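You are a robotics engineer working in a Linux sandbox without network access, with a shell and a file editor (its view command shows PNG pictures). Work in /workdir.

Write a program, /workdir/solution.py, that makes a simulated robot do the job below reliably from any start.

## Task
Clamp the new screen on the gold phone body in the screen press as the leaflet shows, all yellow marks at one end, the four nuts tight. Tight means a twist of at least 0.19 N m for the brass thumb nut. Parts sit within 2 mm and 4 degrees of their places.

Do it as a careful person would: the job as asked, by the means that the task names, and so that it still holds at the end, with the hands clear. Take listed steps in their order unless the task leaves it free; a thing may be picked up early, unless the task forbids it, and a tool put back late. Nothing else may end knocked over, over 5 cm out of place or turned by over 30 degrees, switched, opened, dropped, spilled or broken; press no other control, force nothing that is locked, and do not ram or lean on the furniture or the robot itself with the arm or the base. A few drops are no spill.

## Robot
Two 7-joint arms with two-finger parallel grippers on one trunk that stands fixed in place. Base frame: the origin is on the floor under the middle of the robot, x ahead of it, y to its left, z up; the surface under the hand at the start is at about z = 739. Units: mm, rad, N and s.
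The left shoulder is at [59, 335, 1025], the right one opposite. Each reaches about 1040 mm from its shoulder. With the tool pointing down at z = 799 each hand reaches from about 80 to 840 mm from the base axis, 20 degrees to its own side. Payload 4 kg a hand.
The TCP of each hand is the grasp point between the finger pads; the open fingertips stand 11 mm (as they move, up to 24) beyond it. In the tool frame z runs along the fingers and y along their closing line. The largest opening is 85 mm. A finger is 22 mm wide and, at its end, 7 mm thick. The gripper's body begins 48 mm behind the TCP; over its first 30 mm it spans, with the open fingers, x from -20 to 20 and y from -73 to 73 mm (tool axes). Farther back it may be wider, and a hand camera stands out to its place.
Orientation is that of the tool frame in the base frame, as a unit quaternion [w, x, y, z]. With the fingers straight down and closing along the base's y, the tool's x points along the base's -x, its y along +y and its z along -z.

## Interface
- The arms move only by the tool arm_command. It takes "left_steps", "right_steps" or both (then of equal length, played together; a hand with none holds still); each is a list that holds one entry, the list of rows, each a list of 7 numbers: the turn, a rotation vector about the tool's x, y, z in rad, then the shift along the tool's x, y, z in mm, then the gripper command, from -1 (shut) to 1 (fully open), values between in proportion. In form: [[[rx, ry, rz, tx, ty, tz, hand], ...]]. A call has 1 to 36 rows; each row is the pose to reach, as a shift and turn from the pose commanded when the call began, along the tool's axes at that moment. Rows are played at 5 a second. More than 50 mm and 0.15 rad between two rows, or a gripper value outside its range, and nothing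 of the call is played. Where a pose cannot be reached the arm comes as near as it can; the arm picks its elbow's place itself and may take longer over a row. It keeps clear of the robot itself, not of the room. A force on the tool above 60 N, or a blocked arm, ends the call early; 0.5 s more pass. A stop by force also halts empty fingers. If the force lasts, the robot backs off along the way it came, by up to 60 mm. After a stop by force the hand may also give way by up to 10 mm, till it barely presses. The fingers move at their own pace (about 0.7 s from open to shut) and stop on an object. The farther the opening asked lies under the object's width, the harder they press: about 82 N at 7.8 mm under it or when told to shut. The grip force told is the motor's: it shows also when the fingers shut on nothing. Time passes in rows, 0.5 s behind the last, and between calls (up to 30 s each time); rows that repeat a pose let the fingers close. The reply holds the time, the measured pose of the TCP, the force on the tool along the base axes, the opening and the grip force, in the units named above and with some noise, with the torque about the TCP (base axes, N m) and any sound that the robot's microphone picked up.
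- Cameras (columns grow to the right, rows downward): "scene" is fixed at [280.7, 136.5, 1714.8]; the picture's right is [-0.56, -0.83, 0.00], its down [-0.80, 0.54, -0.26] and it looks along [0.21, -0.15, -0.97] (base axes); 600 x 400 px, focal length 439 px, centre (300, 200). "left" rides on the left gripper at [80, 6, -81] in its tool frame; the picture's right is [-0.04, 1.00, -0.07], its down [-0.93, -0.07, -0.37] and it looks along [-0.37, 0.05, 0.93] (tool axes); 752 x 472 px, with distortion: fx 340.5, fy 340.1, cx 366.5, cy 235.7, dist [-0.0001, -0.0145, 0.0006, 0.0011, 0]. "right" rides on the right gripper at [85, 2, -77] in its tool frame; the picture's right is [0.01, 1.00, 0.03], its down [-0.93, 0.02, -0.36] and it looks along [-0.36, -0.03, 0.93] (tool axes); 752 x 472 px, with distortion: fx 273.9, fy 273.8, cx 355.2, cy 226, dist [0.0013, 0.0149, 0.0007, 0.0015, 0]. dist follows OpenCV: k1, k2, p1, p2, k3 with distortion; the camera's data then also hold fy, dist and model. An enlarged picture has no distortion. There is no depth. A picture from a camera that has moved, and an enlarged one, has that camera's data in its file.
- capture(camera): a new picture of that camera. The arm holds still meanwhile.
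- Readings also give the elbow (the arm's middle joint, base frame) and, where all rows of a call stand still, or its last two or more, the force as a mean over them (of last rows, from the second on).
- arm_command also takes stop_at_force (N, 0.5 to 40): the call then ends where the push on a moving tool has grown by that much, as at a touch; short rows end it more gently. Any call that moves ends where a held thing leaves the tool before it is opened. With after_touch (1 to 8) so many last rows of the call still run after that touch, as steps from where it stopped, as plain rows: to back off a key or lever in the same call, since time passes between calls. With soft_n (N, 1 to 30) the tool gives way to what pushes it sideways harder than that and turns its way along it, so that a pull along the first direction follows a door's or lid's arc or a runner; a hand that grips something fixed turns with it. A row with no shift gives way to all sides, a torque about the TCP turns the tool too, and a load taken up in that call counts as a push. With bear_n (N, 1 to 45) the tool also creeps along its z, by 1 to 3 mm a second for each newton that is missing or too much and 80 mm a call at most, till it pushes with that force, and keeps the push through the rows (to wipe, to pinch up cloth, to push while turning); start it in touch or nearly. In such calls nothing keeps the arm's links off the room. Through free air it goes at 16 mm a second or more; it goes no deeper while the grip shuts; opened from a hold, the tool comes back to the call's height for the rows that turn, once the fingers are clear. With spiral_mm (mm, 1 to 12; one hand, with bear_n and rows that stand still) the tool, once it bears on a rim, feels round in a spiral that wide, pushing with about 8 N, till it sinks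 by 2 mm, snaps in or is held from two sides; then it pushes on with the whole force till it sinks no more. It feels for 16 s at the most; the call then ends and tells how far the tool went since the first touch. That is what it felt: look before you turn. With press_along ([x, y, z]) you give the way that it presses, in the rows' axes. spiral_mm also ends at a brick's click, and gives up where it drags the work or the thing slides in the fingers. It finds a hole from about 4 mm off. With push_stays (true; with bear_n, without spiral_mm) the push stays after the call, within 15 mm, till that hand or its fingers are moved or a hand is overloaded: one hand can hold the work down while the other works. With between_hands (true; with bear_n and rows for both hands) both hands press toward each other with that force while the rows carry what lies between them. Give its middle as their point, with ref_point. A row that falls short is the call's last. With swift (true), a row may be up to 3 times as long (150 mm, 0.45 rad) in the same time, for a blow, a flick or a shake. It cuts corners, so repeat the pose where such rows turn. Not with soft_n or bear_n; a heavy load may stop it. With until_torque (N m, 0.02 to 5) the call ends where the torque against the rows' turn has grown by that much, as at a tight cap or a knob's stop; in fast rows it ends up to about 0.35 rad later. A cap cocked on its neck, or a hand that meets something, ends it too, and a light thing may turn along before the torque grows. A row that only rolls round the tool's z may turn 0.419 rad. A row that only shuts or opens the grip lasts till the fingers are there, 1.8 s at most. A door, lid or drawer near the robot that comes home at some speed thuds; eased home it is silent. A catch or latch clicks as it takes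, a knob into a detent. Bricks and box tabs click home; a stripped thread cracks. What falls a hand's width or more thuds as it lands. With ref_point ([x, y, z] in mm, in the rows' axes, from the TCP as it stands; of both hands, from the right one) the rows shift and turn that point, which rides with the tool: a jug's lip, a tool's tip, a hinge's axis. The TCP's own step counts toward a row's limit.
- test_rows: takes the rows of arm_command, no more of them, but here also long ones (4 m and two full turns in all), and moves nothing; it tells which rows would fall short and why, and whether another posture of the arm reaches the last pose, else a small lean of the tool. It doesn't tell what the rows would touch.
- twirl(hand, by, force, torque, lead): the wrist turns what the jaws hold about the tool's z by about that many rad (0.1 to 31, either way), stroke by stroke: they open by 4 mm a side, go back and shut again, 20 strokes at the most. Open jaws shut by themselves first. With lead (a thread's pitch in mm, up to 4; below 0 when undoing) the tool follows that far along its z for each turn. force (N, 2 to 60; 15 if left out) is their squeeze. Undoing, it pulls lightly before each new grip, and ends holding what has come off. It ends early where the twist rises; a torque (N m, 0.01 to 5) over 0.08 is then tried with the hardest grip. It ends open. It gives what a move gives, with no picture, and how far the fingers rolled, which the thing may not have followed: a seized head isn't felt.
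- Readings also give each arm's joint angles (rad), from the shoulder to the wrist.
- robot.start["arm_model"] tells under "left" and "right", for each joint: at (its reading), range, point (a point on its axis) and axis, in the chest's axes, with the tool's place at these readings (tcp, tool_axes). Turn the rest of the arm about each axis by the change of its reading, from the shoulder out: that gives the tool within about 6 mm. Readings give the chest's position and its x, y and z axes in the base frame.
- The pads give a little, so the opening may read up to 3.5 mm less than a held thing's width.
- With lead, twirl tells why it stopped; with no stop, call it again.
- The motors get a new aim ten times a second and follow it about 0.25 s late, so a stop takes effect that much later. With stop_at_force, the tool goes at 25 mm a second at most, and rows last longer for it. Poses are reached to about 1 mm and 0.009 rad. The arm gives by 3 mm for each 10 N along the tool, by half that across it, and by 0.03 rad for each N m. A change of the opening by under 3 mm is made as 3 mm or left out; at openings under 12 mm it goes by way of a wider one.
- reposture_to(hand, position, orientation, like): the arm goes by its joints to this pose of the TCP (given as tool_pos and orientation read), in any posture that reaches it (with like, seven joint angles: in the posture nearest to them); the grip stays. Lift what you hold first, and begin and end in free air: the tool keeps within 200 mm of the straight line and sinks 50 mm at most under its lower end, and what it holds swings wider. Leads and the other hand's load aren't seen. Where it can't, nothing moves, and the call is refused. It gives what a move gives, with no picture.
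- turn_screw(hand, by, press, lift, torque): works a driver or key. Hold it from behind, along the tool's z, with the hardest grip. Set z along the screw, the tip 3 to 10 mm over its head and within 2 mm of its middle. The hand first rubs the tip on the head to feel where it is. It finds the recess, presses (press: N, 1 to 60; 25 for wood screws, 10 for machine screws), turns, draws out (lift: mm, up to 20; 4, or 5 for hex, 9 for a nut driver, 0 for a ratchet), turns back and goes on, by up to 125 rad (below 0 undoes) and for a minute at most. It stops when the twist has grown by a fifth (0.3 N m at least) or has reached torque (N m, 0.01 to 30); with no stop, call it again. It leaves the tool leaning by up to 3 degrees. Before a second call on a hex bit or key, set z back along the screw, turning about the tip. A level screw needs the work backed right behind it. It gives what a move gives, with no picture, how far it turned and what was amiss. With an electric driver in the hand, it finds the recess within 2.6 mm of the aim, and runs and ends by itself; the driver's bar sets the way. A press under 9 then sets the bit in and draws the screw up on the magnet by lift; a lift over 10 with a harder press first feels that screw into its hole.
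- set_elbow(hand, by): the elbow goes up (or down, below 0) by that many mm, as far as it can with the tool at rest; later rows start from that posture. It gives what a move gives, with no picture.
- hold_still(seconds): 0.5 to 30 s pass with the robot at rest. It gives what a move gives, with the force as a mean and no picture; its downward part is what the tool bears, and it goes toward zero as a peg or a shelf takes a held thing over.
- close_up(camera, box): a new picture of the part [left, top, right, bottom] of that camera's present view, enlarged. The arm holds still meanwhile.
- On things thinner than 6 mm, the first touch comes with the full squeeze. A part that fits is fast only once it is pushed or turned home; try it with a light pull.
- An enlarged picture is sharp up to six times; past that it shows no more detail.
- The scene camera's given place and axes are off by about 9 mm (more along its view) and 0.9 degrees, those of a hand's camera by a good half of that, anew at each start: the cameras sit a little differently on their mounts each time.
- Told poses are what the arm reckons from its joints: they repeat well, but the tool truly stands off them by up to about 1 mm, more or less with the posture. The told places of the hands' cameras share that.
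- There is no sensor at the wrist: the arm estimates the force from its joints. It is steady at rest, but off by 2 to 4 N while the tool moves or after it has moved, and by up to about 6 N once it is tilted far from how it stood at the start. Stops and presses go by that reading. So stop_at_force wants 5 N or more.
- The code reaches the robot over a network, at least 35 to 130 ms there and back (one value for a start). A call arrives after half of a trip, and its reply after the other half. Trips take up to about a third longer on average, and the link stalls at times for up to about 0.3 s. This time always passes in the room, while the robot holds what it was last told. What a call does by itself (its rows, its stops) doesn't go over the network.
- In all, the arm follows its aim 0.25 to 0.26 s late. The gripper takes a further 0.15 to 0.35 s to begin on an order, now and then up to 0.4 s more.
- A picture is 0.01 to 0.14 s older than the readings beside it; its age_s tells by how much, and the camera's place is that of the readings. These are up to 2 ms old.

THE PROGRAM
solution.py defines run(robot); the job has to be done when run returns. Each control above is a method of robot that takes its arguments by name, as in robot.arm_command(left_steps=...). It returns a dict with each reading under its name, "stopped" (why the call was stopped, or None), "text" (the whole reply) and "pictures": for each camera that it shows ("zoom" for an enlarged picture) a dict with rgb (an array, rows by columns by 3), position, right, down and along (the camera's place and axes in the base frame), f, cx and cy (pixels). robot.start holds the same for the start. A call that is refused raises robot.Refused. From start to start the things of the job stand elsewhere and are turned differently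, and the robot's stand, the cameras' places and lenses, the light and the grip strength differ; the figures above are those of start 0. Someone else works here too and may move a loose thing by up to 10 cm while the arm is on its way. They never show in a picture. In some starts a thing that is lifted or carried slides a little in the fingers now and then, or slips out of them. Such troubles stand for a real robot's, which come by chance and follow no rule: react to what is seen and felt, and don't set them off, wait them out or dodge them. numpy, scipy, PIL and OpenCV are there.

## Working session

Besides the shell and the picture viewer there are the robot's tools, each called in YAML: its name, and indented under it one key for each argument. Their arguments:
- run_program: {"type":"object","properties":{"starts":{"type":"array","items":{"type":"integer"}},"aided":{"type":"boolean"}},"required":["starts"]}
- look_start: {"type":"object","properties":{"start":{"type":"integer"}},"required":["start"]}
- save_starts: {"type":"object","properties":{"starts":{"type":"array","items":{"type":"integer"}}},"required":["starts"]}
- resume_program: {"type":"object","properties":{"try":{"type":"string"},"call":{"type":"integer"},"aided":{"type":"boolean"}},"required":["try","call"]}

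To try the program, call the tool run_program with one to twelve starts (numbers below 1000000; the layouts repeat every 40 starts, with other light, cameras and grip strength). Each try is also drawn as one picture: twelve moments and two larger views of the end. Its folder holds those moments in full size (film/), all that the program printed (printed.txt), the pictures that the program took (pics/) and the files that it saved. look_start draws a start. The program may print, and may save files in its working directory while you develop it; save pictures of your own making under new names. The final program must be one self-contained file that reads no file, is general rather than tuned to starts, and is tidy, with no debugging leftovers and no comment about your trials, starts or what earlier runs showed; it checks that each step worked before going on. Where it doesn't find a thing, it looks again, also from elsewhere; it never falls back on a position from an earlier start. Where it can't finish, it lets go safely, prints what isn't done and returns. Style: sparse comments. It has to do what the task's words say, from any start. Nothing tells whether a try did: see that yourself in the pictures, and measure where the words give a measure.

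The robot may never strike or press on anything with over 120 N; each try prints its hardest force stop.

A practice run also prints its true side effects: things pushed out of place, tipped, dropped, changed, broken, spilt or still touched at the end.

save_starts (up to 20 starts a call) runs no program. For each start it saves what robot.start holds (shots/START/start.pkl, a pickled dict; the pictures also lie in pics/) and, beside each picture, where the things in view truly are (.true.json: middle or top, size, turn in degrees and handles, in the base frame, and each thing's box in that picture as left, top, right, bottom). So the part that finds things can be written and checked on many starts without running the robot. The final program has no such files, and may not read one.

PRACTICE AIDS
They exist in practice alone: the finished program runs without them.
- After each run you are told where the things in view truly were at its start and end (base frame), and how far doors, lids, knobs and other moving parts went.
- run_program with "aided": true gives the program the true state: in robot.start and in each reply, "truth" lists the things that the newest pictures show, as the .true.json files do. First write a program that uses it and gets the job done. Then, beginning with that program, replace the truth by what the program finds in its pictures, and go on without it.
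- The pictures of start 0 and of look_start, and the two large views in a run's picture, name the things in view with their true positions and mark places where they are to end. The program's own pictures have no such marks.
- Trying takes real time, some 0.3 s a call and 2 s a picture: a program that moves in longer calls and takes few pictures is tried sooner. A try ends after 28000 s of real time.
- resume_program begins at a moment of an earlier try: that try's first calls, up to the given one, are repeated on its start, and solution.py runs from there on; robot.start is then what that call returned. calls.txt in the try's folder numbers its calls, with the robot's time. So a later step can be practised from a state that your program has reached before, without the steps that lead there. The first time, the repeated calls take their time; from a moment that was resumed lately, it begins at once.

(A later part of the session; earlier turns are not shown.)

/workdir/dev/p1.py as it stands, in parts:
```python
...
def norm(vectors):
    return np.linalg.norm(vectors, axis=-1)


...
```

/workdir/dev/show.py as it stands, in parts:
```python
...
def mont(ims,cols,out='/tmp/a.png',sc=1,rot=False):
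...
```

run_program:
  starts: [0]
  aided: true

```text
start 0: the program ran to its end; ended at 1395 s after 974 calls; force stops 0; side effects: none; picture: runs/008_start0/film.png
truly, at the start (base frame, mm): green mould end middle [657.0, 89.0, 757.0], turned -174.0 degrees; blue clamp bar middle [526.0, 299.0, 756.0], turned 90.0 degrees; green mould end middle [667.0, -14.0, 757.0], turned -174.0 degrees; blue clamp bar middle [603.0, -239.0, 756.0], turned 105.0 degrees; gold phone body middle [653.0, -132.0, 756.0], turned -120.0 degrees; new white screen middle [600.0, 203.0, 754.0], turned 83.0 degrees; orange foam pad middle [555.0, -148.0, 753.0], turned -84.0 degrees; black pressure plate middle [516.0, 207.0, 756.0], turned 75.0 degrees; brass thumb nut middle [508.0, 356.0, 752.0], turned -85.0 degrees; brass thumb nut middle [575.0, 360.0, 752.0], turned 127.0 degrees; brass thumb nut middle [567.0, -289.0, 752.0], turned -174.0 degrees; brass thumb nut middle [642.0, -266.0, 752.0], turned -161.0 degrees; blue contact plate middle [582.0, -427.0, 756.0], turned -84.0 degrees; screen press middle [560.0, 27.0, 773.0], turned -84.0 degrees; green radio board middle [662.0, -419.0, 756.0], turned -84.0 degrees; grey job board middle [589.0, 30.0, 746.0], turned -84.0 degrees
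truly, at the end (base frame, mm): green mould end middle [554.0, 87.0, 770.0], turned 95.0 degrees; blue clamp bar middle [557.0, 58.0, 791.0], turned 95.0 degrees; green mould end middle [565.0, -34.0, 770.0], turned -85.0 degrees; blue clamp bar middle [563.0, -5.0, 791.0], turned 95.0 degrees; gold phone body middle [560.0, 27.0, 768.0], turned -85.0 degrees; new white screen middle [560.0, 27.0, 773.0], turned -85.0 degrees; orange foam pad middle [555.0, -147.0, 753.0], turned -84.0 degrees; black pressure plate middle [560.0, 27.0, 778.0], turned 95.0 degrees; brass thumb nut middle [509.0, 54.0, 802.0], turned 170.0 degrees; brass thumb nut middle [605.0, 63.0, 802.0], turned 18.0 degrees; brass thumb nut middle [610.0, -1.0, 802.0], turned 116.0 degrees; brass thumb nut middle [515.0, -9.0, 802.0], turned 145.0 degrees; blue contact plate middle [582.0, -427.0, 756.0], turned -84.0 degrees; green radio board middle [662.0, -419.0, 756.0], turned -84.0 degrees; test fixture middle [616.0, -560.0, 765.0], turned -84.0 degrees; beige job board middle [641.0, -558.0, 747.0], turned -84.0 degrees
 974 1394.5 end: real 3018 cpu 17 retries 0
```

```bash
cd /workdir && grep -v '^2' runs/008_start0/log.txt | cut -c3-190 | head -112
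```

```text
   0    0.0 press 0.89 0.86 [554.75  25.66 755.89] -83.52
   0    0.0 press 0.96 0.85 [554.77  25.65 755.86] -83.53
   0    0.0 press 0.89 0.81 [557.22  28.25 752.91] -83.36
   0    0.0 press 0.87 0.80 [557.21  28.29 752.9 ] -83.37
   3    5.8 calib right (300, 40, -15) 0.98 [ 3.42  1.2  -1.02]
   5    7.9 calib right (175, 45, 12) 0.90 [ 0.48 -0.1  -0.12]
   7   11.3 calib right (175, 110, -12) 0.98 [-3.31 -3.89 -1.48]
   9   14.7 calib right (175, 175, -38) 0.83 [-0.03  0.59  0.28]
  12   19.5 calib right (185, 240, -5) 0.99 [-0.38 -1.16  0.04]
  14   22.9 calib right (250, 300, -30) 0.98 [-0.23 -0.28 -0.12]
  14   22.9 calibrated right [-0.44  0.67 -1.28 -0.32  0.07  0.06] [560.16  26.62 757.29] [ -0.14   0.11 -83.47] scale 0.9971 res 0.13
  18   26.9 found foam (174.0 -25.6 -3.6 y-0.0 s0.9) 0.96 T[-0.5 -1.2 -1.7] yaw -84.0/-83 tilt 0
  18   26.9 found body (168.6 73.8 2.7 y-36.0 s0.9) 0.93 T[-0.4 -0.4  0.2] yaw -120.0/-119 tilt 0
  18   26.9 found nut (315.0 -28.6 1.4 y4.5 s4.9) 0.87 T[ 0.4 -1.2 -0.2] yaw -174.0/-79 tilt 0
  18   26.9 found bar (269.8 12.4 2.1 y98.5 s1.8) 0.85 T[ 0.1 -0.9 -0.6] yaw 105.0/15 tilt 0
  18   26.9 found mould (52.1 91.8 6.3 y-0.2 s0.2) 0.82 T[-1.2  0.2 -1.6] yaw -174.0/-84 tilt 0
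  18   26.9 found nut (300.2 48.6 0.0 y-4.4 s4.6) 0.75 T[ 1.  -0.4 -1.7] yaw -161.0/-88 tilt 0
  21   34.5 calib left (300, 40, -15) 0.98 [-5.4  -1.88  2.56]
  23   36.6 calib left (175, 45, 12) 0.91 [ 0.26 -0.04 -1.06]
  25   39.9 calib left (175, 110, -12) 0.96 [3.99 0.56 1.18]
  27   43.2 calib left (175, 175, -38) 0.89 [-0.59 -0.18 -0.22]
  29   47.2 calib left (185, 240, -5) 0.98 [-0.24  0.34 -0.18]
  31   50.3 calib left (250, 300, -30) 0.99 [-0.02 -0.12  0.21]
  31   50.3 calibrated left [ 3.05  1.47  1.84 -0.64 -0.3   0.22] [559.84  26.75 757.7 ] [ -0.07   0.12 -83.9 ] scale 1.0004 res 0.09
  35   54.3 found screen (-170.7 58.0 -2.6 y167.4 s0.5) 0.98 T[-0.6 -0.4 -0.3] yaw 83.0/83 tilt 0
  35   54.3 found nut (-333.3 -17.8 -2.5 y0.0 s6.7) 0.96 T[-1.6  1.  -3.5] yaw -85.0/-84 tilt 0
  35   54.3 found bar (-274.5 -5.2 1.8 y83.6 s0.1) 0.86 T[-0.5  0.1 -0.3] yaw 90.0/-0 tilt 0
  35   54.3 found nut (-329.6 49.7 2.0 y5.7 s6.4) 0.86 T[-0.5  0.5  0.8] yaw 127.0/-78 tilt 0
  35   54.3 found mould (-51.8 93.7 7.7 y0.3 s0.2) 0.85 T[-0.9  0.3  0.2] yaw -174.0/-84 tilt 0
  35   54.3 found plate (-182.8 -25.4 -0.2 y158.4 s1.4) 0.80 T[-0.9 -1.2 -2.3] yaw 75.0/74 tilt 0
  35   54.3 plan mould 3.5 left tilt 0 w 14/24 [-11.     0.    12.57] rolls [267, 168]
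  37   58.5 locate mould (-51.7 93.9 7.2 y0.1 s0.1) 0.97 [ 0.18  0.15 -0.48] [ 0.13 -0.37 -0.25] T[-0.7  0.  -0.2] yaw -174.0/-84 tilt 0
  39   63.2 gripped mould 13.9 14.1 [ 1.9  1.  -0.5] [-0.15  0.04  0.39]
  42   68.3 sight mould 0.93 [ 0.38 -0.   -0.33] [ 0.37 -0.23  0.18] T[-0.3  0.2 -0.6] yaw 96.0/-174 tilt 0
  44   69.8 sight mould 0.93 [0.13 0.48 0.4 ] [ 0.17 -0.2   0.01] T[-0.1 -0.2 -0.5] yaw 96.0/-174 tilt 0
  45   72.5 down mould [ 0.79  0.44 -0.46] [ 1.4 -0.6  3.8]
  48   75.5 locate mould (-69.3 0.3 19.8 y-89.9 s0.2) 0.93 [-0.26  0.26 -0.13] [ 0.11 -0.13  0.11] T[-0.3  0.1 -0.4] yaw 96.0/-174 tilt 0
  48   75.5 placed mould off [-0.26  0.26 -0.13] [ 0.11 -0.13  0.11]
  48   75.5 plan mould 4.2 right tilt 0 w 14/24 [11.   -0.   12.57] rolls [272, 174]
  51   82.5 locate mould (51.8 93.6 5.9 y0.5 s0.2) 0.99 [ 0.21  1.1  -0.03] [0.1  0.21 0.25] T[-0.   0.2 -1.6] yaw -174.0/-83 tilt 0
  53   87.1 gripped mould 13.9 14.1 [1.6 0.1 0.4] [-0.38  0.38  0.01]
  56   92.3 sight mould 0.89 [ 0.02 -0.35  0.23] [-0.15  0.11  0.52] T[-0.1 -1.  -1.2] yaw -83.0/7 tilt 0
  58   93.8 sight mould 0.91 [-0.03 -0.03  0.44] [-0.11  0.2  -0.03] T[-0.5 -0.6 -1.1] yaw -84.0/6 tilt 0
  59   96.5 down mould [ 0.04 -0.25 -0.65] [-0.2 -0.8  4.8]
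  62   99.6 locate mould (69.6 0.3 19.4 y90.4 s0.2) 1.00 [-0.49  0.05 -0.15] [-0.09  0.05 -0.04] T[-0.4 -0.9 -0.9] yaw -84.0/6 tilt 0
  62   99.6 placed mould off [-0.49  0.05 -0.15] [-0.09  0.05 -0.04]
  62   99.6 plan body 2.2 right tilt 0 w 58/69 [-0.    0.   12.49] rolls [120, 101]
  64  102.5 locate body (168.3 76.1 2.0 y-35.6 s0.4) 0.97 [-0.31  0.7  -0.35] [ 0.92 -0.04 -0.01] T[ 0.4 -0.5 -0.2] yaw -120.0/-120 tilt 0
  66  107.7 gripped body 58.0 58.1 [0.1 0.5 1.3] [-0.56  0.05 -0.36]
  69  111.5 sight body 0.92 [ 0.29  0.02 -0.16] [-0.43  0.14  0.14] T[ 0.6 -0.3 -0.7] yaw -84.0/-84 tilt 1
  71  113.0 sight body 0.93 [ 0.23 -0.33  0.23] [-0.1  -0.13  0.01] T[ 0.3 -0.2 -0.9] yaw -84.0/-84 tilt 0
  72  116.5 down body [0.76 0.47 0.24] [-2.1  1.4  5.9]
  75  119.7 locate body (-0.3 0.8 12.8 y0.4 s0.4) 1.00 [-0.4   0.47  0.43] [ 0.01 -0.36 -0.07] T[-0.4  0.1 -1.2] yaw -84.0/-84 tilt 0
  75  119.7 placed body off [-0.4   0.47  0.43] [ 0.01 -0.36 -0.07]
  75  119.7 plan screen 3.7 left tilt 0 w 58/69 [ 0.   -0.   15.49] rolls [252, 106]
  78  126.3 locate screen (-170.8 58.2 -2.2 y167.4 s0.3) 1.00 [ 0.2  -0.17  0.43] [-0.7   0.36  0.01] T[-0.4 -0.2  0.1] yaw 83.0/83 tilt 0
  80  131.2 gripped screen 58.0 58.1 [ 2.1 -0.3  0.6] [ 0.04  0.07 -0.83]
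  84  138.9 sight screen 0.92 [ 0.4  -0.12  0.6 ] [-0.04 -0.07 -0.04] T[-0.6 -0.5  0. ] yaw -84.0/-84 tilt 0
  86  140.4 sight screen 0.98 [-0.19 -0.75  0.15] [-0.23  0.1   0.04] T[-0.9 -0.6  0.4] yaw -84.0/-84 tilt 0
  87  143.1 down screen [ 0.51 -0.1   0.83] [ 2.5 -0.4  6.3]
  90  145.9 locate screen (-0.3 -0.3 16.6 y0.1 s0.2) 0.96 [-0.3  -0.31  0.99] [-0.17 -0.06  0.06] T[-0.5  0.  -0.1] yaw -84.0/-84 tilt 0
  90  145.9 placed screen off [-0.3  -0.31  0.99] [-0.17 -0.06  0.06]
  90  145.9 plan foam 2.6 right tilt 0 w 57/67 [-0.    0.   14.26] rolls [103, 118]
  93  152.0 locate foam (174.1 -23.4 -2.8 y0.5 s1.1) 0.77 [-0.21  0.55  1.06] [-0.    2.1   0.03] T[ 0.  -0.8 -0.7] yaw -84.0/-83 tilt 0
  95  157.2 gripped foam 56.8 52.1 [0.3 0.5 1.4] [ 0.3  -0.07 -0.17]
  98  160.8 sight foam 0.33 [ 0.13 -0.12 -0.58] [-0.54 -0.6   0.84] T[  4.8 173.   92.6] yaw -84.0/-82 tilt 1
 100  162.3 sight foam 0.41 [-3.25  0.1  -1.54] [ 0.08 -4.42 -0.19] T[  5.2 176.7  46.3] yaw -84.0/-84 tilt 1
 101  166.4 down foam [0.61 1.08 0.06] [ 1.3 -1.8  5. ]
 104  169.2 locate foam (0.9 0.6 17.6 y0.4 s1.0) 0.70 [ 0.78  0.31 -2.64] [ 0.07  1.04 -0.03] T[  5.6 172.9  19.8] yaw -84.0/-83 tilt 1
 104  169.2 placed foam off [ 0.78  0.31 -2.64] [ 0.07  1.04 -0.03]
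 104  169.2 plan plate 3.0 left tilt 0 w 57/67 [-0.    0.   12.76] rolls [77, 119]
 107  175.9 locate plate (-183.7 -25.0 1.5 y158.5 s0.3) 0.95 [1.01 0.07 1.6 ] [-1.55 -0.12  0.11] T[-0.6 -0.2 -0.7] yaw 75.0/75 tilt 0
 109  181.5 gripped plate 56.8 56.6 [1.8 0.  0.6] [ 0.6   0.01 -0.38]
 112  185.0 sight plate 1.00 [-0.31  0.14  1.61] [0.12 0.45 0.09] T[-0.1  0.1  0.2] yaw 96.0/96 tilt 0
 114  186.6 sight plate 1.00 [-0.21  0.83  0.49] [ 0.68 -0.2  -0.11] T[-0.6 -0.1  0.1] yaw 96.0/96 tilt 0
 115  188.9 down plate [ 0.85 -0.07 -3.69] [ 1.  -0.1 -2. ]
 118  191.8 locate plate (-0.7 -0.3 25.7 y-179.9 s1.2) 0.91 [ 0.72  0.26 -3.05] [ 0.92 -0.7   0.09] T[-0.5 -0.5  1.4] yaw 96.0/96 tilt 0
 118  191.8 placed plate off [ 0.72  0.26 -3.05] [ 0.92 -0.7   0.09]
 118  191.8 plan bar 2.9 left tilt 0 w 20/31 [ 0.   -0.   17.41] rolls [148, 191]
 120  195.6 locate bar (-274.7 -5.0 1.7 y83.7 s0.8) 0.98 [ 0.14  0.19 -0.08] [0.46 0.62 0.08] T[-0.4  0.4 -0.4] yaw 90.0/-0 tilt 0
 122  200.2 gripped bar 20.0 20.1 [ 2.1  0.6 -1. ] [-0.35  0.15  0.79]
 125  204.2 sight bar 0.82 [0.48 0.31 0.18] [ 0.18 -0.29  0.02] T[-0.8 -0.1 -0. ] yaw 96.0/6 tilt 0
 127  205.6 sight bar 0.91 [-0.17 -0.61  0.08] [ 0.36  0.13 -0.22] T[ 0.1  0.3 -0.3] yaw 96.0/6 tilt 1
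 128  208.5 down bar [0.13 0.31 0.06] [0.6 0.8 5.3]
 131  211.5 locate bar (-31.6 0.1 38.6 y90.2 s0.7) 0.91 [ 0.12 -0.39  1.04] [-0.57 -0.37  0.21] T[-0.3  0.1  1.3] yaw 96.0/6 tilt 0
 131  211.5 placed bar off [ 0.12 -0.39  1.04] [-0.57 -0.37  0.21]
 131  211.5 plan bar 3.5 right tilt 0 w 20/31 [ 0.   -0.   17.41] rolls [170, 205]
 134  217.4 locate bar (269.8 14.2 2.0 y98.9 s1.1) 0.71 [-0.49  0.12  0.12] [-0.63 -0.12 -0.04] T[-0.4 -0.9 -0.5] yaw 105.0/15 tilt 0
 136  222.8 gripped bar 20.0 20.1 [0.5 0.2 0.5] [-0.47 -0.26 -0.79]
 139  226.5 sight bar 0.92 [ 0.77 -0.43  0.94] [-0.22 -0.13  0.48] T[-0.4 -0.9 -0.9] yaw 97.0/7 tilt 1
 141  228.0 sight bar 0.94 [-0.53 -0.01 -0.14] [-0.1   0.51  0.02] T[-0.5 -1.1 -0.8] yaw 96.0/7 tilt 1
 142  230.9 down bar [ 0.69  0.35 -0.65] [-0.5 -0.6  5.2]
 145  233.4 locate bar (32.4 1.2 37.1 y90.0 s0.4) 0.92 [ 0.66 -0.26 -0.05] [ 0.16 -0.39 -0.43] T[ 0.6 -1.3 -0.2] yaw 96.0/6 tilt 0
 145  233.4 placed bar off [ 0.66 -0.26 -0.05] [ 0.16 -0.39 -0.43]
 145  233.4 plan nut 3.7 right tilt 0 w 25/36 [ 0.   -0.   12.65] rolls [273, 281]
 147  239.3 locate nut (314.7 -26.9 -0.3 y4.6 s1.1) 0.94 [-0.86 -0.84 -1.54] [ 3.09  4.83 -0.36] T[-0.3  0.  -1.8] yaw -174.0/-79 tilt 0
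 149  245.1 gripped nut 25.0 23.9 [-0.5  1.2  0.3] [-0.24  0.17 -0.58]
 152  249.2 sight nut 0.78 [-1.54  0.33 -0.06] [-0.37  1.55 -0.01] T[-0.4  1.1 -2.3] yaw -151.0/-54 tilt 1
 154  250.7 sight nut 0.82 [-0.47  0.32 -0.2 ] [-0.02  0.33 -0.01] T[-0.3  1.8 -3.3] yaw -151.0/-54 tilt 1
 155  252.6 down nut [ 1.01 -0.11 -1.08] [-1.4 -0.4  4.6]
 156  255.2 arc 322.50 True
 161  273.8 stroke 315.00 sunk 0.3 None 23.9 [-0.3 -5.5  0. ] [ 0.06  0.07 -0.1 ] T[-0.3  0.8  7.7] yaw -174.0/-54 tilt 0
 166  288.4 stroke 315.00 sunk 1.2 None 23.9 [-4.7 -5.3  0.4] [-0.18  0.04  0.01] T[-0.3  0.8  7.7] yaw -129.0/-54 tilt 0
 171  303.7 stroke 315.00 sunk 2.0 None 23.9 [-4.3 -5.6 -1.2] [ 0.01 -0.07  0.05] T[-0.3  0.8  8.7] yaw -84.0/-54 tilt 0
 176  318.9 stroke 315.00 sunk 2.9 None 23.9 [-2.8 -6.3 -0.8] [ 0.14  0.12 -0.06] T[-0.3  0.8  9.7] yaw -39.0/-54 tilt 0
 181  336.9 stroke 255.00 sunk 3.8 stopped in row 12 (right hand): the torque grew by the amount asked; the commanded pose is now the measured one 23.9 [-0.4 -0.5  0.6] [-0.27 -0.02  0.11]
 189  346.1   torques [0.11 0.11 0.12 0.1  0.1  0.1 ]
 196  353.7   torques [0.09 0.1  0.12 0.11 0.09 0.11]
 196  353.7 twist 0.00 T[-0.3  0.8 10.7] yaw 62.0/-54 tilt 0
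 201  366.2 stroke 277.50 sunk 4.5 stopped in row 14 (right hand): the torque grew by the amount asked; the commanded pose is now the measured one 23.9 [-0.7 -1.5 -0.5] [-0.18 -0.16 -0.5 ]
 209  375.5   torques [ 0.34  0.19  0.06 -0.04  0.04  0.19]
 216  382.9   torques [-0.04 -0.04 -0.05 -0.05 -0.04 -0.04]
```

```bash
cd /workdir && grep -v '^2' runs/008_start0/log.txt | sed 's/stopped in row \([0-9]*\).*measured one/STOP\1/' | cut -c3-150 | sed -n '113,190p'; grep '^2| *\(15[5-9]\|16[0-6]\|18[1-3]\) ' runs/008_start0/log.txt | cut -c3-170; grep -c . runs/008_start0/log.txt; grep -B1 -A0 "placed nut" runs/008_start0/log.txt | cut -c3-150
```

```text
 216  382.9 twist 0.17 T[-0.3  0.8 11.7] yaw 131.0/-54 tilt 0
 221  391.7 stroke 15.00 sunk 4.7 STOP2 23.9 [ 1.   0.  -0.2] [-0.21  0.2  -0.51] T[-0.3  0.8 11.7] yaw 127.0/-54 tilt 0
 229  400.9   torques [-0.03  0.21  0.17  0.03 -0.13  0.08]
 236  408.4   torques [-0.17 -0.17 -0.18 -0.17 -0.18 -0.18]
 236  408.4 twist 0.23 T[-0.3  0.8 11.7] yaw 122.0/-54 tilt 0
 241  413.3 stroke 22.50 sunk 4.7 STOP2 23.9 [-0.9  0.5 -0.9] [-0.11 -0.14 -0.05] T[-0.3  0.8 11.7] yaw 122.0/-54 tilt 0
 249  422.4   torques [0.25 0.28 0.27 0.18 0.15 0.04]
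 256  429.9   torques [-0.15 -0.15 -0.15 -0.16 -0.15 -0.16]
 256  429.9 twist 0.35 T[-0.3  0.8 11.7] yaw 116.0/-54 tilt 0
 258  431.3 locate nut (32.3 49.0 50.4 y30.4 s0.6) 0.88 [ 0.7   0.06 -0.67] [-0.16 -0.5  -0.04] T[ 0.1 -0.3 -1. ] yaw 116.0/-54 tilt 0
 258  431.3 placed nut off [ 0.71  0.07 -5.37] [-0.16 -0.5  -0.04]
 258  431.3 plan nut 4.0 right tilt 7 w 25/36 [ 1.47  2.55 13.81] rolls [62, 53]
 260  435.1 locate nut (299.7 51.7 -2.0 y-2.9 s4.8) 0.94 [-0.37  0.43 -1.88] [0.32 0.11 0.99] T[ 1.6 -1.1 -3.6] yaw -161.0/-87 tilt 0
 262  440.4 gripped nut 25.0 25.8 [-0.5  1.4  1.6] [-0.16 -0.28 -0.19]
 265  444.5 sight nut 0.84 [0.23 0.92 0.02] [-1.61  0.95  0.  ] T[ 2.5  0.2 -3.9] yaw -128.0/-54 tilt 5
 267  446.0 sight nut 0.83 [-0.07 -0.61  0.27] [-0.73  0.44  0.  ] T[ 2.   0.1 -3.5] yaw -128.0/-54 tilt 3
 268  448.1 down nut [ 0.1   0.34 -0.77] [0.2 0.  5.7]
 269  453.1 arc 322.50 True
 274  465.3 stroke 315.00 sunk 0.3 None 25.5 [-0.5 -1.6 -0.3] [-0.32  0.    0.06] T[-0.  -0.9  7.5] yaw 153.0/-54 tilt 0
 279  479.1 stroke 315.00 sunk 1.2 None 23.9 [ 0.1  2.  -0.1] [ 0.17 -0.08 -0.1 ] T[-0.  -0.9  8.5] yaw -173.0/-54 tilt 0
 284  494.1 stroke 315.00 sunk 2.0 None 23.9 [-0.3 -1.6  1. ] [ 0.08  0.02 -0.1 ] T[-0.  -0.9  9.5] yaw -128.0/-54 tilt 0
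 289  511.1 stroke 315.00 sunk 2.9 None 23.9 [ 0.4  0.3 -1.8] [-0.24 -0.1  -0.1 ] T[-0.  -0.9  9.5] yaw -83.0/-54 tilt 0
 294  525.6 stroke 315.00 sunk 3.8 None 23.9 [0.8 1.1 1.1] [-0.4   0.12 -0.07] T[-0.  -0.9 10.5] yaw -39.0/-54 tilt 0
 299  538.1 stroke 135.00 sunk 4.7 STOP7 23.9 [-1.8 -1.4 -1.8] [ 0.26 -0.08 -0.28] T[-0.  -0.9 11.5] yaw -171.0/-54 tilt 0
 307  547.5   torques [ 0.1  -0.14  0.02  0.3   0.09 -0.06]
 314  554.9   torques [-0.05 -0.05 -0.04 -0.05 -0.04 -0.04]
 314  554.9 twist 0.10 T[-0.  -0.9 11.5] yaw -178.0/-54 tilt 0
 319  562.1 stroke 7.50 sunk 4.7 STOP2 23.9 [0.3 1.6 0.4] [-0.33  0.16 -0.37] T[-0.  -0.9 11.5] yaw 179.0/-54 tilt 0
 327  571.4   torques [0.29 0.1  0.07 0.17 0.3  0.17]
 334  579.0   torques [-0.02 -0.03 -0.03 -0.02 -0.01 -0.02]
 334  579.0 twist 0.20 T[-0.  -0.9 11.5] yaw 174.0/-54 tilt 0
 339  583.7 stroke 15.00 sunk 4.7 STOP2 24.3 [-1.5  0.3  0.6] [-0.06  0.02 -0.57] T[-0.  -0.9 11.5] yaw 168.0/-54 tilt 0
 347  593.0   torques [0.34 0.28 0.23 0.25 0.12 0.01]
 354  600.5   torques [-0.03 -0.02 -0.03 -0.03 -0.04 -0.02]
 354  600.5 twist 0.23 T[-0.  -0.9 11.5] yaw 165.0/-54 tilt 0
 359  605.4 stroke 22.50 sunk 4.7 STOP3 23.9 [-1.5 -1.2 -2.4] [-0.01 -0.03 -0.28] T[-0.  -0.9 11.5] yaw 163.0/-54 tilt 0
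 367  614.6   torques [0.27 0.29 0.34 0.34 0.27 0.28]
 374  622.2   torques [0.07 0.08 0.07 0.08 0.08 0.09]
 374  622.2 twist 0.22 T[-0.  -0.9 11.5] yaw 157.0/-54 tilt 0
 379  627.6 stroke 0.00 sunk 4.7 STOP1 25.5 [-1.3 -0.4 -0.3] [-0.14  0.04 -0.2 ] T[-0.  -0.9 11.5] yaw 157.0/-54 tilt 0
 387  636.9   torques [ 0.07 -0.01  0.14 -0.14  0.12 -0.08]
 394  644.3   torques [-0.09 -0.08 -0.09 -0.08 -0.09 -0.08]
 394  644.3 twist 0.10 T[-0.  -0.9 11.5] yaw 156.0/-54 tilt 0
 399  649.0 stroke 0.00 sunk 4.7 STOP1 25.5 [ 0.3 -0.5 -0.7] [-0.18  0.12 -0.2 ] T[-0.  -0.9 11.5] yaw 156.0/-54 tilt 0
 407  658.2   torques [ 0.17  0.13 -0.12  0.25 -0.12  0.15]
 414  666.3   torques [-0.01  0.    0.    0.    0.    0.  ]
 414  666.3 twist 0.08 T[-0.  -0.9 11.5] yaw 156.0/-54 tilt 0
 419  670.9 stroke 0.00 sunk 4.7 STOP1 25.5 [-0.3 -0.3  0. ] [-0.04  0.21 -0.34] T[-0.  -0.9 11.5] yaw 156.0/-54 tilt 0
 427  680.2   torques [-0.12  0.12 -0.09 -0.02 -0.04  0.06]
 434  687.8   torques [-0.04 -0.02 -0.04 -0.04 -0.04 -0.03]
 434  687.8 twist 0.02 T[-0.  -0.9 11.5] yaw 155.0/-54 tilt 0
 439  692.3 stroke 0.00 sunk 4.7 STOP1 25.5 [-1.3  1.1 -1.3] [-0.12  0.01 -0.2 ] T[-0.  -0.9 11.5] yaw 155.0/-54 tilt 0
 447  701.6   torques [ 0.26 -0.14  0.14 -0.09  0.17 -0.25]
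 454  709.5   torques [-0.1  -0.11 -0.11 -0.1  -0.1  -0.1 ]
 454  709.5 twist 0.12 T[-0.  -0.9 11.5] yaw 154.0/-54 tilt 0
 459  714.0 stroke 0.00 sunk 4.7 STOP1 25.5 [-2.  -1.9 -0.5] [ 0.2  -0.17 -0.07] T[-0.  -0.9 11.5] yaw 154.0/-54 tilt 0
 467  723.5   torques [-0.03  0.28 -0.1   0.25 -0.02 -0.01]
 474  731.1   torques [-0.02 -0.03 -0.02 -0.03 -0.03 -0.03]
 474  731.1 twist 0.09 T[-0.  -0.9 11.5] yaw 153.0/-54 tilt 0
 479  735.8 stroke 0.00 sunk 4.7 STOP1 25.5 [-3.  -0.7  0.6] [-0.02 -0.06 -0.17] T[-0.  -0.9 11.5] yaw 153.0/-54 tilt 0
 487  745.0   torques [ 0.39  0.15  0.03  0.26  0.01 -0.01]
 494  752.6   torques [-0.09 -0.09 -0.1  -0.09 -0.1  -0.1 ]
 494  752.6 twist 0.23 T[-0.  -0.9 11.5] yaw 152.0/-54 tilt 0
 499  757.1 stroke 0.00 sunk 4.7 STOP1 25.1 [-2.2  1.8  0.7] [-0.43  0.1  -0.12] T[-0.  -0.9 11.5] yaw 152.0/-54 tilt 0
 507  766.4   torques [-0.04  0.16  0.01 -0.15  0.07  0.04]
 514  774.0   torques [-0.22 -0.22 -0.22 -0.2  -0.22 -0.2 ]
 514  774.0 twist 0.23 T[-0.  -0.9 11.5] yaw 151.0/-54 tilt 0
 519  778.5 stroke 0.00 sunk 4.7 STOP1 25.1 [-3.1 -0.4 -0.5] [-0.21 -0.23 -0.02] T[-0.  -0.9 11.5] yaw 151.0/-54 tilt 0
 527  787.8   torques [-0.01  0.18  0.27  0.09  0.    0.35]
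 534  795.4   torques [-0.05 -0.05 -0.06 -0.04 -0.06 -0.07]
 534  795.4 twist 0.20 T[-0.  -0.9 11.5] yaw 149.0/-54 tilt 0
 539  800.5 stroke 0.00 sunk 4.7 STOP1 25.1 [-1.2  1.2 -1.2] [-0.14  0.13 -0.07] T[-0.  -0.9 11.5] yaw 149.0/-54 tilt 0
 547  809.7   torques [ 0.06  0.01  0.03 -0.04  0.01  0.  ]
 554  817.3   torques [-0.16 -0.16 -0.16 -0.16 -0.17 -0.16]
 554  817.3 twist 0.17 T[-0.  -0.9 11.5] yaw 147.0/-54 tilt 0
 559  822.2 stroke 0.00 sunk 4.7 STOP2 24.7 [-1.  -0.4 -0.7] [-0.05  0.03  0.03] T[-0.  -0.9 11.5] yaw 147.0/-54 tilt 0
 567  831.4   torques [0.52 0.07 0.03 0.19 0.34 0.28]
 574  839.0   torques [-0.1  -0.11 -0.11 -0.1  -0.08 -0.1 ]
 155  252.6   move right 6 err [ 1.01 -0.11  1.92] [ 0.19 -0.    0.05] F [-1.4 -0.4  4.6] open 23.9 roll 271/272 sw 47 
 156  255.2   move right 10 err [1.6  0.64 0.64] [-0.19 -0.27  0.04] F [3.7 3.3 0.8] open 23.9 roll 329/330 sw 55 
 157  256.8   move right 1 err [1.12 0.35 0.45] [-0.13 -0.19  0.14] F [-0.8  0.4  0.4] open 32.7 roll 329/331 sw 55 
 158  258.2   move right 4 err [-0.9  -0.91 -0.9 ] [0.11 0.11 0.17] F [-0.9 -0.8 -1.2] open 32.7 roll 328/329 sw 55 
 159  263.5   move right 14 err [-0.2  -0.51 -0.4 ] [ 0.06 -0.05 -0.23] F [ 0.4  1.4 -0.7] open 32.7 roll 69/70 sw -47 
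 160  264.8   move right 1 err [-0.54 -0.56 -0.68] [ 0.16 -0.05 -0.03] F [ 0.6  1.5 -0.8] open 23.9 roll 69/70 sw -47 
 161  273.8   move right 14 err [-0.9  -1.71 -2.3 ] [0.08 0.21 0.43] F [-0.3 -5.5  0. ] open 23.9 roll 331/333 sw 71 
 162  275.4   move right 1 err [-0.63 -1.1  -1.41] [0.05 0.15 0.41] F [ 1.3 -0.5 -0.1] open 32.7 roll 332/333 sw 71 
 163  276.2   move right 1 err [0.   0.69 0.78] [-0.2  -0.1  -0.26] F [ 0.8  0.3 -1.3] open 32.7 roll 331/333 sw 71 
 164  281.7   move right 15 err [0.4  0.29 0.88] [ 0.06 -0.05 -0.34] F [-0.9  1.   0.2] open 32.7 roll 73/73 sw -57 
 165  283.1   move right 1 err [-0.02 -0.7   0.11] [0.28 0.05 0.  ] F [-1.2 -1.8  0.4] open 23.9 roll 73/73 sw -57 
 166  288.4   move right 14 err [-0.2  -1.21 -0.62] [0.1  0.1  0.32] F [-4.7 -5.3  0.4] open 23.9 roll 331/333 sw 71 
 181  336.9   move right 14 err [ 0.5  -0.91 -1.  ] [  0.25  -0.08 -62.91] F [-0.4 -0.5  0.6] open 23.9 roll 284/286 sw 25 ['stopped in row 12 (right hand): the torque 
 182  338.2   move right 1 err [0. 0. 0.] [-0. -0. -0.] F [-0.1  0.5  0.6] open 23.9 roll 284/286 sw 25 
 183  339.7   move right 5 err [ 0.03  0.06 -0.1 ] [ 0.   -0.03 -0.38] F [1.3 0.  0.8] open 23.9 roll 291/293 sw 27 
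861
 258  431.3 locate nut (32.3 49.0 50.4 y30.4 s0.6) 0.88 [ 0.7   0.06 -0.67] [-0.16 -0.5  -0.04] T[ 0.1 -0.3 -1. ] yaw 116.0/-54 tilt 0
 258  431.3 placed nut off [ 0.71  0.07 -5.37] [-0.16 -0.5  -0.04]

 576  840.4 locate nut (31.5 -46.8 50.4 y30.6 s0.4) 0.81 [-0.55  1.09 -0.8 ] [ 0.27 -0.26  0.18] T[ 0.8  0.5 -0.8] yaw 145.0/-53 tilt 0
 576  840.4 placed nut off [-0.54  1.1  -5.5 ] [ 0.27 -0.26  0.18]

 735 1074.9 locate nut (-31.1 48.8 51.1 y-30.0 s0.5) 0.89 [ 0.45  1.12 -0.41] [ 0.28 -0.42  0.01] T[ 0.1 -0.3 -0.3] yaw 18.0/-114 tilt 0
 735 1074.9 placed nut off [ 0.45  1.13 -5.11] [ 0.28 -0.42  0.01]

 973 1391.4 locate nut (-32.4 -48.0 50.8 y-30.0 s0.7) 0.86 [-0.33 -0.14 -0.74] [ 0.44 -0.5   0.01] T[-0.2 -0.3 -0.4] yaw 170.0/-114 tilt 0
 973 1391.4 placed nut off [-0.33 -0.13 -5.44] [ 0.44 -0.5   0.01]
```

```bash
cd /workdir && python - <<'EOF'
import pickle,numpy as np
np.set_printoptions(precision=3,suppress=True,linewidth=200)
R=pickle.load(open('runs/008_start0/replies.pkl','rb'))
print(R[184][2]['text'])
i=0;n=0
while i<len(R):
    if R[i][0]=='hold_still' and R[i+6][0]=='arm_command' and R[i+7][0]=='hold_still':
        side='left' if 'left_steps' in R[i+6][1] else 'right'
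        j=np.array([R[k][2][side+'_joint angles'] for k in range(i-1,i+13)]);T=np.array([R[k][2][side+'_ft_torque'][2] for k in range(i-1,i+13)])
        p=R[i][2][side+'_tool_pos'];t=min([t for t in R[i][2]['truth'] if 'nut' in t['name']],key=lambda t:np.linalg.norm(np.subtract(t['centre'],p)))
        n+=1
        if not 12<n<24: print(i,t['yaw'],R[i][2][side+'_opening'],R[i-3][2][side+'_grasp_force'],'dj7',((j[:7,6]-j[9:,6].mean())*1000).round(),'T0 %.2f mean %.2f sd %.2f'%(T[0]-T[9:].mean(),T[1:7].mean()-T[9:].mean(),T[1:7].std()))
        i+=13
    else: i+=1
EOF
```

```text
time: 340.8
left_tool_pos: [360.4, 396.7, 986.8]
left_orientation: [-0.001, 0.866, 0.499, -0.001]
left_ft_force: [1.5, 0.7, 0.7]
left_mean force: [1.43, 0.65, 0.69]
left_ft_torque: [-0.25, 0.04, -0.22]
left_opening: 27.0
left_grasp_force: 0.1
left_joint angles: [1.042, 0.45, 1.731, 2.016, -0.468, 1.241, -0.176]
left_elbow: [165.9, 173.9, 1401.0]
right_tool_pos: [612.1, -0.6, 821.2]
right_orientation: [0.0, -0.671, 0.741, -0.001]
right_ft_force: [1.3, 0.0, 0.8]
right_mean force: [1.28, 0.03, 0.77]
right_ft_torque: [-0.01, 0.1, 0.11]
right_opening: 23.9
right_grasp_force: 79.6
right_joint angles: [0.763, 1.033, 0.569, 0.995, -0.513, 1.234, -1.934]
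right_elbow: [326.9, -84.0, 1236.9]
chest position: [0.1, 0.1, 1024.8]
chest axes: [[1.0, 0.0, 0.0], [0.0, 1.0, 0.0], [0.0, 0.0, 1.0]]
184 62.0 23.9 47.4 dj7 [0. 0. 0. 0. 0. 0. 0.] T0 0.01 mean 0.00 sd 0.01
204 131.0 23.9 48.5 dj7 [18. 13.  9.  9.  7.  7.  7.] T0 0.39 mean 0.17 sd 0.12
224 123.0 23.9 44.6 dj7 [18. 11.  9.  9.  7.  7.  7.] T0 0.49 mean 0.23 sd 0.12
244 117.0 24.3 44.3 dj7 [23. 13. 11.  9.  9.  9.  9.] T0 0.68 mean 0.35 sd 0.08
302 -178.0 23.9 47.7 dj7 [5. 2. 0. 0. 0. 0. 0.] T0 0.22 mean 0.10 sd 0.14
322 174.0 23.9 45.7 dj7 [18. 11.  9.  9.  9.  9.  7.] T0 0.60 mean 0.21 sd 0.09
342 166.0 23.9 45.8 dj7 [17. 10.  9.  7.  7.  7.  7.] T0 0.53 mean 0.23 sd 0.11
362 158.0 24.3 44.4 dj7 [20. 11.  9.  9.  9.  9.  9.] T0 0.61 mean 0.22 sd 0.03
382 156.0 25.8 64.6 dj7 [9. 3. 2. 0. 0. 0. 0.] T0 0.34 mean 0.10 sd 0.10
402 156.0 25.8 64.3 dj7 [10.  5.  2.  0.  0.  0.  0.] T0 0.36 mean 0.08 sd 0.14
422 155.0 25.8 64.8 dj7 [8. 3. 1. 1. 0. 0. 0.] T0 0.34 mean 0.02 sd 0.08
442 154.0 25.8 63.2 dj7 [19. 14. 10. 10.  8.  8.  8.] T0 0.40 mean 0.12 sd 0.18
721 19.0 23.9 42.6 dj7 [-21. -12. -11.  -9.  -9.  -9.  -9.] T0 0.72 mean 0.31 sd 0.12
779 -154.0 25.1 61.5 dj7 [3. 3. 1. 1. 3. 1. 0.] T0 -0.07 mean -0.09 sd 0.06
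799 177.0 23.9 55.4 dj7 [-14.  -7.  -5.  -5.  -5.  -5.  -5.] T0 0.40 mean 0.19 sd 0.10
819 -171.0 24.3 59.8 dj7 [13. 13. 11. 11.  9.  9.  9.] T0 -0.17 mean -0.11 sd 0.07
839 -178.0 23.9 49.1 dj7 [-16. -11.  -9.  -9.  -9.  -9.  -9.] T0 0.61 mean 0.25 sd 0.08
859 174.0 23.9 51.3 dj7 [-17. -10.  -8.  -8.  -7.  -7.  -7.] T0 0.46 mean 0.24 sd 0.07
879 -174.0 24.7 62.6 dj7 [5. 7. 7. 7. 7. 7. 9.] T0 -0.31 mean -0.30 sd 0.09
899 179.0 23.9 45.7 dj7 [-7. -2.  0.  0.  0.  0.  0.] T0 0.44 mean 0.27 sd 0.06
919 -169.0 23.9 53.0 dj7 [-5. -2.  0.  0.  0.  0.  0.] T0 0.17 mean 0.09 sd 0.11
939 179.0 23.9 43.6 dj7 [-9. -2. -0. -0. -0. -0. -0.] T0 0.47 mean 0.14 sd 0.10
959 171.0 23.9 42.7 dj7 [-19. -11.  -9.  -9.  -9.  -9.  -9.] T0 0.80 mean 0.35 sd 0.17
```

```bash
cd /workdir && cat > dev/rp.py <<'EOF'
import pickle,glob,os,numpy as np
from PIL import Image
def load(run):
    d=glob.glob(f'/workdir/runs/{run}*')[0]
    R=pickle.load(open(d+'/replies.pkl','rb'))
    files=sorted([f for f in glob.glob(d+'/pics/*.png') if not os.path.basename(f).startswith('000_')],key=lambda f:int(os.path.basename(f).split('_')[0]))
    shots=[i for i,r in enumerate(R) if i and r[2]['pictures']]
    return d,R,dict(zip(shots,files[-len(shots):]))
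def picture(run,call):
    d,R,F=load(run);p=dict(list(R[call][2]['pictures'].values())[0]);p['rgb']=np.array(Image.open(F[call]).convert('RGB'));return p
if __name__=='__main__':
    import sys
    sys.path.insert(0,'/workdir/dev')
    from show import mont
    d,R,F=load(sys.argv[1]);cs=[int(a) for a in sys.argv[3:]]
    mont([np.array(Image.open(F[c]).convert('RGB')) for c in cs],int(sys.argv[2]),'/tmp/m.png',sc=min(1,2/int(sys.argv[2])))
EOF
ls runs/008_start0/pics/*.png | wc -l; python dev/rp.py 008 3 93 98 86 147 154 267
```

```text
67
```

View /tmp/m.png

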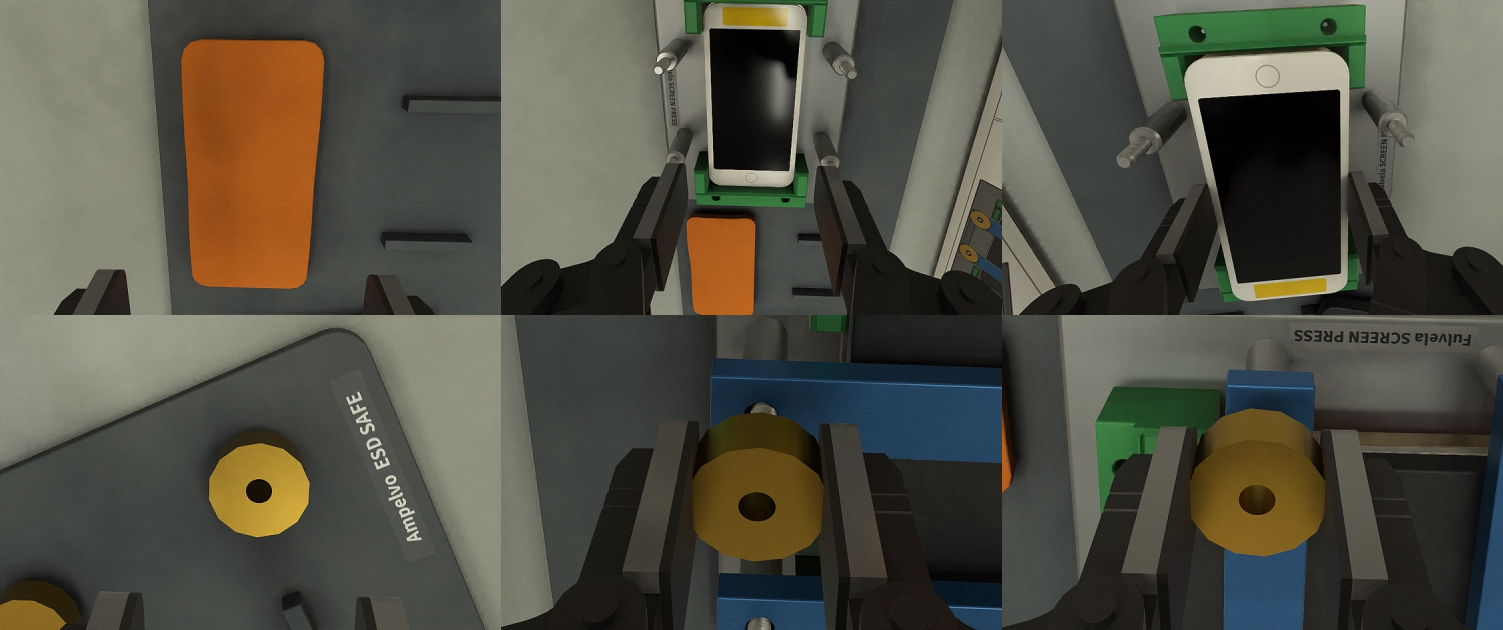

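```bash
cd /workdir && python - <<'EOF'
import pickle,numpy as np
from scipy.spatial.transform import Rotation as Ro
np.set_printoptions(precision=2,suppress=True,linewidth=200)
R=pickle.load(open('runs/008_start0/replies.pkl','rb'))
for i in [*range(771,780),785,*range(792,800),805,*range(812,820),825,*range(872,880)]:
    n,k,d=R[i];side='left'
    p=d[side+'_tool_pos'];t=min([t for t in d['truth'] if 'nut' in t['name']],key=lambda t:np.linalg.norm(np.subtract(t['centre'],p)))
    M=Ro.from_quat(np.roll(d['left_orientation'],-1)).as_matrix()
    rows=np.array(k['left_steps'][0]) if 'left_steps' in k else np.zeros((1,7))
    print(i,d['time'],len(rows),'rz %.0f'%np.degrees(rows[-1,2]),'g %.0f'%((rows[-1,6]+1)*42.5),'| yaw %.1f'%np.degrees(np.arctan2(-M[1,0],-M[0,0])),p,'nut',t['yaw'],d['left_opening'],d['left_grasp_force'],d['left_ft_torque'][2],d['left_ft_force'],(d['stopped'] or '')[:18])
print(R[776][2]['text'].split('chest axes')[1])
EOF
```

```text
771 1163.1 13 rz 293 g 18 | yaw 20.8 [509.5, 54.5, 822.7] nut 88.0 23.9 46.6 -0.26 [1.8, 3.2, -0.9] 
772 1164.3 1 rz 0 g 33 | yaw 21.3 [507.8, 53.0, 823.3] nut 88.0 32.7 0.0 -0.14 [0.2, -0.2, -2.0] 
773 1165.0 1 rz 0 g 33 | yaw 21.3 [508.0, 52.9, 822.0] nut 88.0 32.7 0.0 -0.26 [0.4, -0.1, -2.0] 
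774 1169.8 14 rz -292 g 33 | yaw -46.3 [508.4, 51.9, 822.4] nut 88.0 32.7 0.0 -0.2 [2.7, -0.6, -0.5] 
775 1171.0 1 rz 0 g 18 | yaw -46.3 [509.7, 53.8, 822.4] nut 88.0 25.8 63.0 -0.21 [3.6, 0.9, -0.4] 
776 1175.9 13 rz 293 g 18 | yaw 65.1 [508.6, 53.8, 821.9] nut -153.0 25.5 61.5 -0.47 [0.5, 1.6, 1.1] stopped in row 12 
777 1177.2 1 rz -0 g 0 | yaw 65.5 [508.7, 53.9, 821.8] nut -153.0 25.5 81.1 -0.18 [0.8, -1.5, 0.1] 
778 1178.8 5 rz 8 g 0 | yaw 57.2 [509.5, 55.1, 821.7] nut -154.0 25.1 76.2 -0.22 [1.7, -0.1, 1.0] 
779 1179.8 1 rz 0 g 42 | yaw 57.2 [509.5, 55.1, 821.7] nut -154.0 25.1 75.7 -0.29 [1.5, 0.7, 1.0] 
785 1186.3 1 rz -0 g 33 | yaw 57.5 [509.3, 54.8, 821.7] nut -146.0 32.7 0.1 -0.14 [1.0, 0.5, 1.0] 
792 1193.6 1 rz 0 g 33 | yaw 57.5 [509.3, 54.8, 821.6] nut -146.0 32.7 0.1 -0.16 [1.1, 0.6, 1.0] 
793 1194.4 1 rz -9 g 33 | yaw 66.3 [508.9, 54.2, 822.4] nut -146.0 32.7 0.1 -0.33 [2.0, 0.0, 1.3] 
794 1198.7 12 rz -247 g 33 | yaw -46.3 [509.0, 53.1, 822.5] nut -146.0 32.7 0.1 -0.19 [3.9, 0.7, -0.4] 
795 1200.1 1 rz -0 g 18 | yaw -46.2 [509.3, 53.9, 822.2] nut -146.0 25.5 63.6 -0.21 [5.0, 2.9, -0.3] 
796 1201.2 13 rz 293 g 18 | yaw -64.3 [508.8, 54.8, 822.1] nut -177.0 23.9 55.4 -0.4 [2.4, 2.4, 1.3] stopped in row 2 (
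797 1202.5 1 rz -0 g 0 | yaw -63.8 [508.8, 54.8, 822.1] nut -176.0 23.9 80.3 -0.16 [-0.7, 2.3, 1.9] 
798 1204.0 5 rz 8 g 0 | yaw -70.7 [509.0, 54.6, 822.1] nut 178.0 23.9 80.5 0.27 [-0.9, 2.7, -0.1] 
799 1205.1 1 rz 0 g 42 | yaw -71.2 [509.0, 54.6, 822.0] nut 177.0 23.9 80.8 0.18 [-0.1, 2.7, -0.1] 
805 1211.7 1 rz -0 g 33 | yaw -71.4 [510.0, 53.7, 822.2] nut 177.0 32.7 0.5 -0.14 [1.8, 0.3, 0.1] 
812 1218.9 1 rz -0 g 33 | yaw -71.4 [509.9, 53.9, 822.1] nut 177.0 32.7 0.0 -0.12 [1.8, 0.4, 0.2] 
813 1219.7 1 rz -10 g 33 | yaw -61.3 [508.6, 53.1, 822.1] nut 177.0 32.7 0.1 -0.19 [1.3, 0.3, -0.4] 
814 1220.7 1 rz -15 g 33 | yaw -46.4 [508.5, 53.1, 822.0] nut 177.0 32.7 0.0 -0.24 [2.9, -0.8, -0.8] 
815 1221.9 1 rz -0 g 18 | yaw -46.3 [509.5, 53.9, 822.1] nut 177.0 25.8 63.0 -0.25 [3.8, 1.1, -1.0] 
816 1222.7 13 rz 293 g 18 | yaw -47.6 [509.8, 53.7, 821.9] nut -172.0 25.5 59.8 -0.53 [2.2, 0.6, -0.1] stopped in row 1 (
817 1224.0 1 rz -0 g 0 | yaw -47.4 [509.7, 53.7, 821.8] nut -172.0 25.5 79.7 -0.26 [1.7, 0.7, 0.4] 
818 1225.6 5 rz 8 g 0 | yaw -55.5 [509.5, 53.8, 821.8] nut -171.0 24.3 72.8 -0.33 [0.7, 0.6, -0.3] 
819 1226.7 1 rz 0 g 42 | yaw -55.5 [509.5, 53.7, 821.8] nut -171.0 24.3 72.2 -0.36 [0.7, 0.4, 0.2] 
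825 1233.0 1 rz -0 g 33 | yaw -54.8 [509.5, 53.7, 821.8] nut -169.0 32.7 0.1 -0.17 [0.6, 0.3, -0.1] 
872 1282.8 1 rz -0 g 33 | yaw -75.0 [509.2, 53.6, 821.7] nut 174.0 32.7 0.2 -0.16 [2.9, 1.0, -0.7] 
873 1283.6 1 rz -6 g 33 | yaw -68.8 [508.6, 53.2, 822.0] nut 174.0 32.7 0.2 -0.32 [3.3, 0.9, -0.9] 
874 1284.7 2 rz -22 g 33 | yaw -46.3 [508.8, 53.0, 822.6] nut 174.0 32.7 0.0 -0.14 [2.8, -0.3, 0.7] 
875 1286.1 1 rz -0 g 18 | yaw -46.2 [509.1, 53.9, 822.5] nut 174.0 25.5 64.1 0.0 [5.3, 0.8, 1.0] 
876 1286.9 13 rz 293 g 18 | yaw -47.6 [509.3, 53.8, 822.1] nut -175.0 25.5 62.6 -0.62 [2.7, 1.4, -0.2] stopped in row 1 (
877 1288.2 1 rz 0 g 0 | yaw -47.0 [509.2, 53.7, 822.1] nut -174.0 25.5 80.7 -0.48 [2.0, 0.4, -0.2] 
878 1289.8 5 rz 8 g 0 | yaw -54.9 [509.3, 53.6, 822.0] nut -174.0 24.7 74.9 -0.56 [3.3, -2.2, 0.1] 
879 1290.8 1 rz 0 g 42 | yaw -55.0 [509.2, 53.6, 822.0] nut -174.0 24.7 74.6 -0.45 [3.3, -1.5, 0.2] 
: [[1.0, 0.0, 0.0], [0.0, 1.0, 0.0001], [0.0, -0.0001, 1.0]]
stopped in row 12 (left hand): the torque grew by the amount asked; the commanded pose is now the measured one
```

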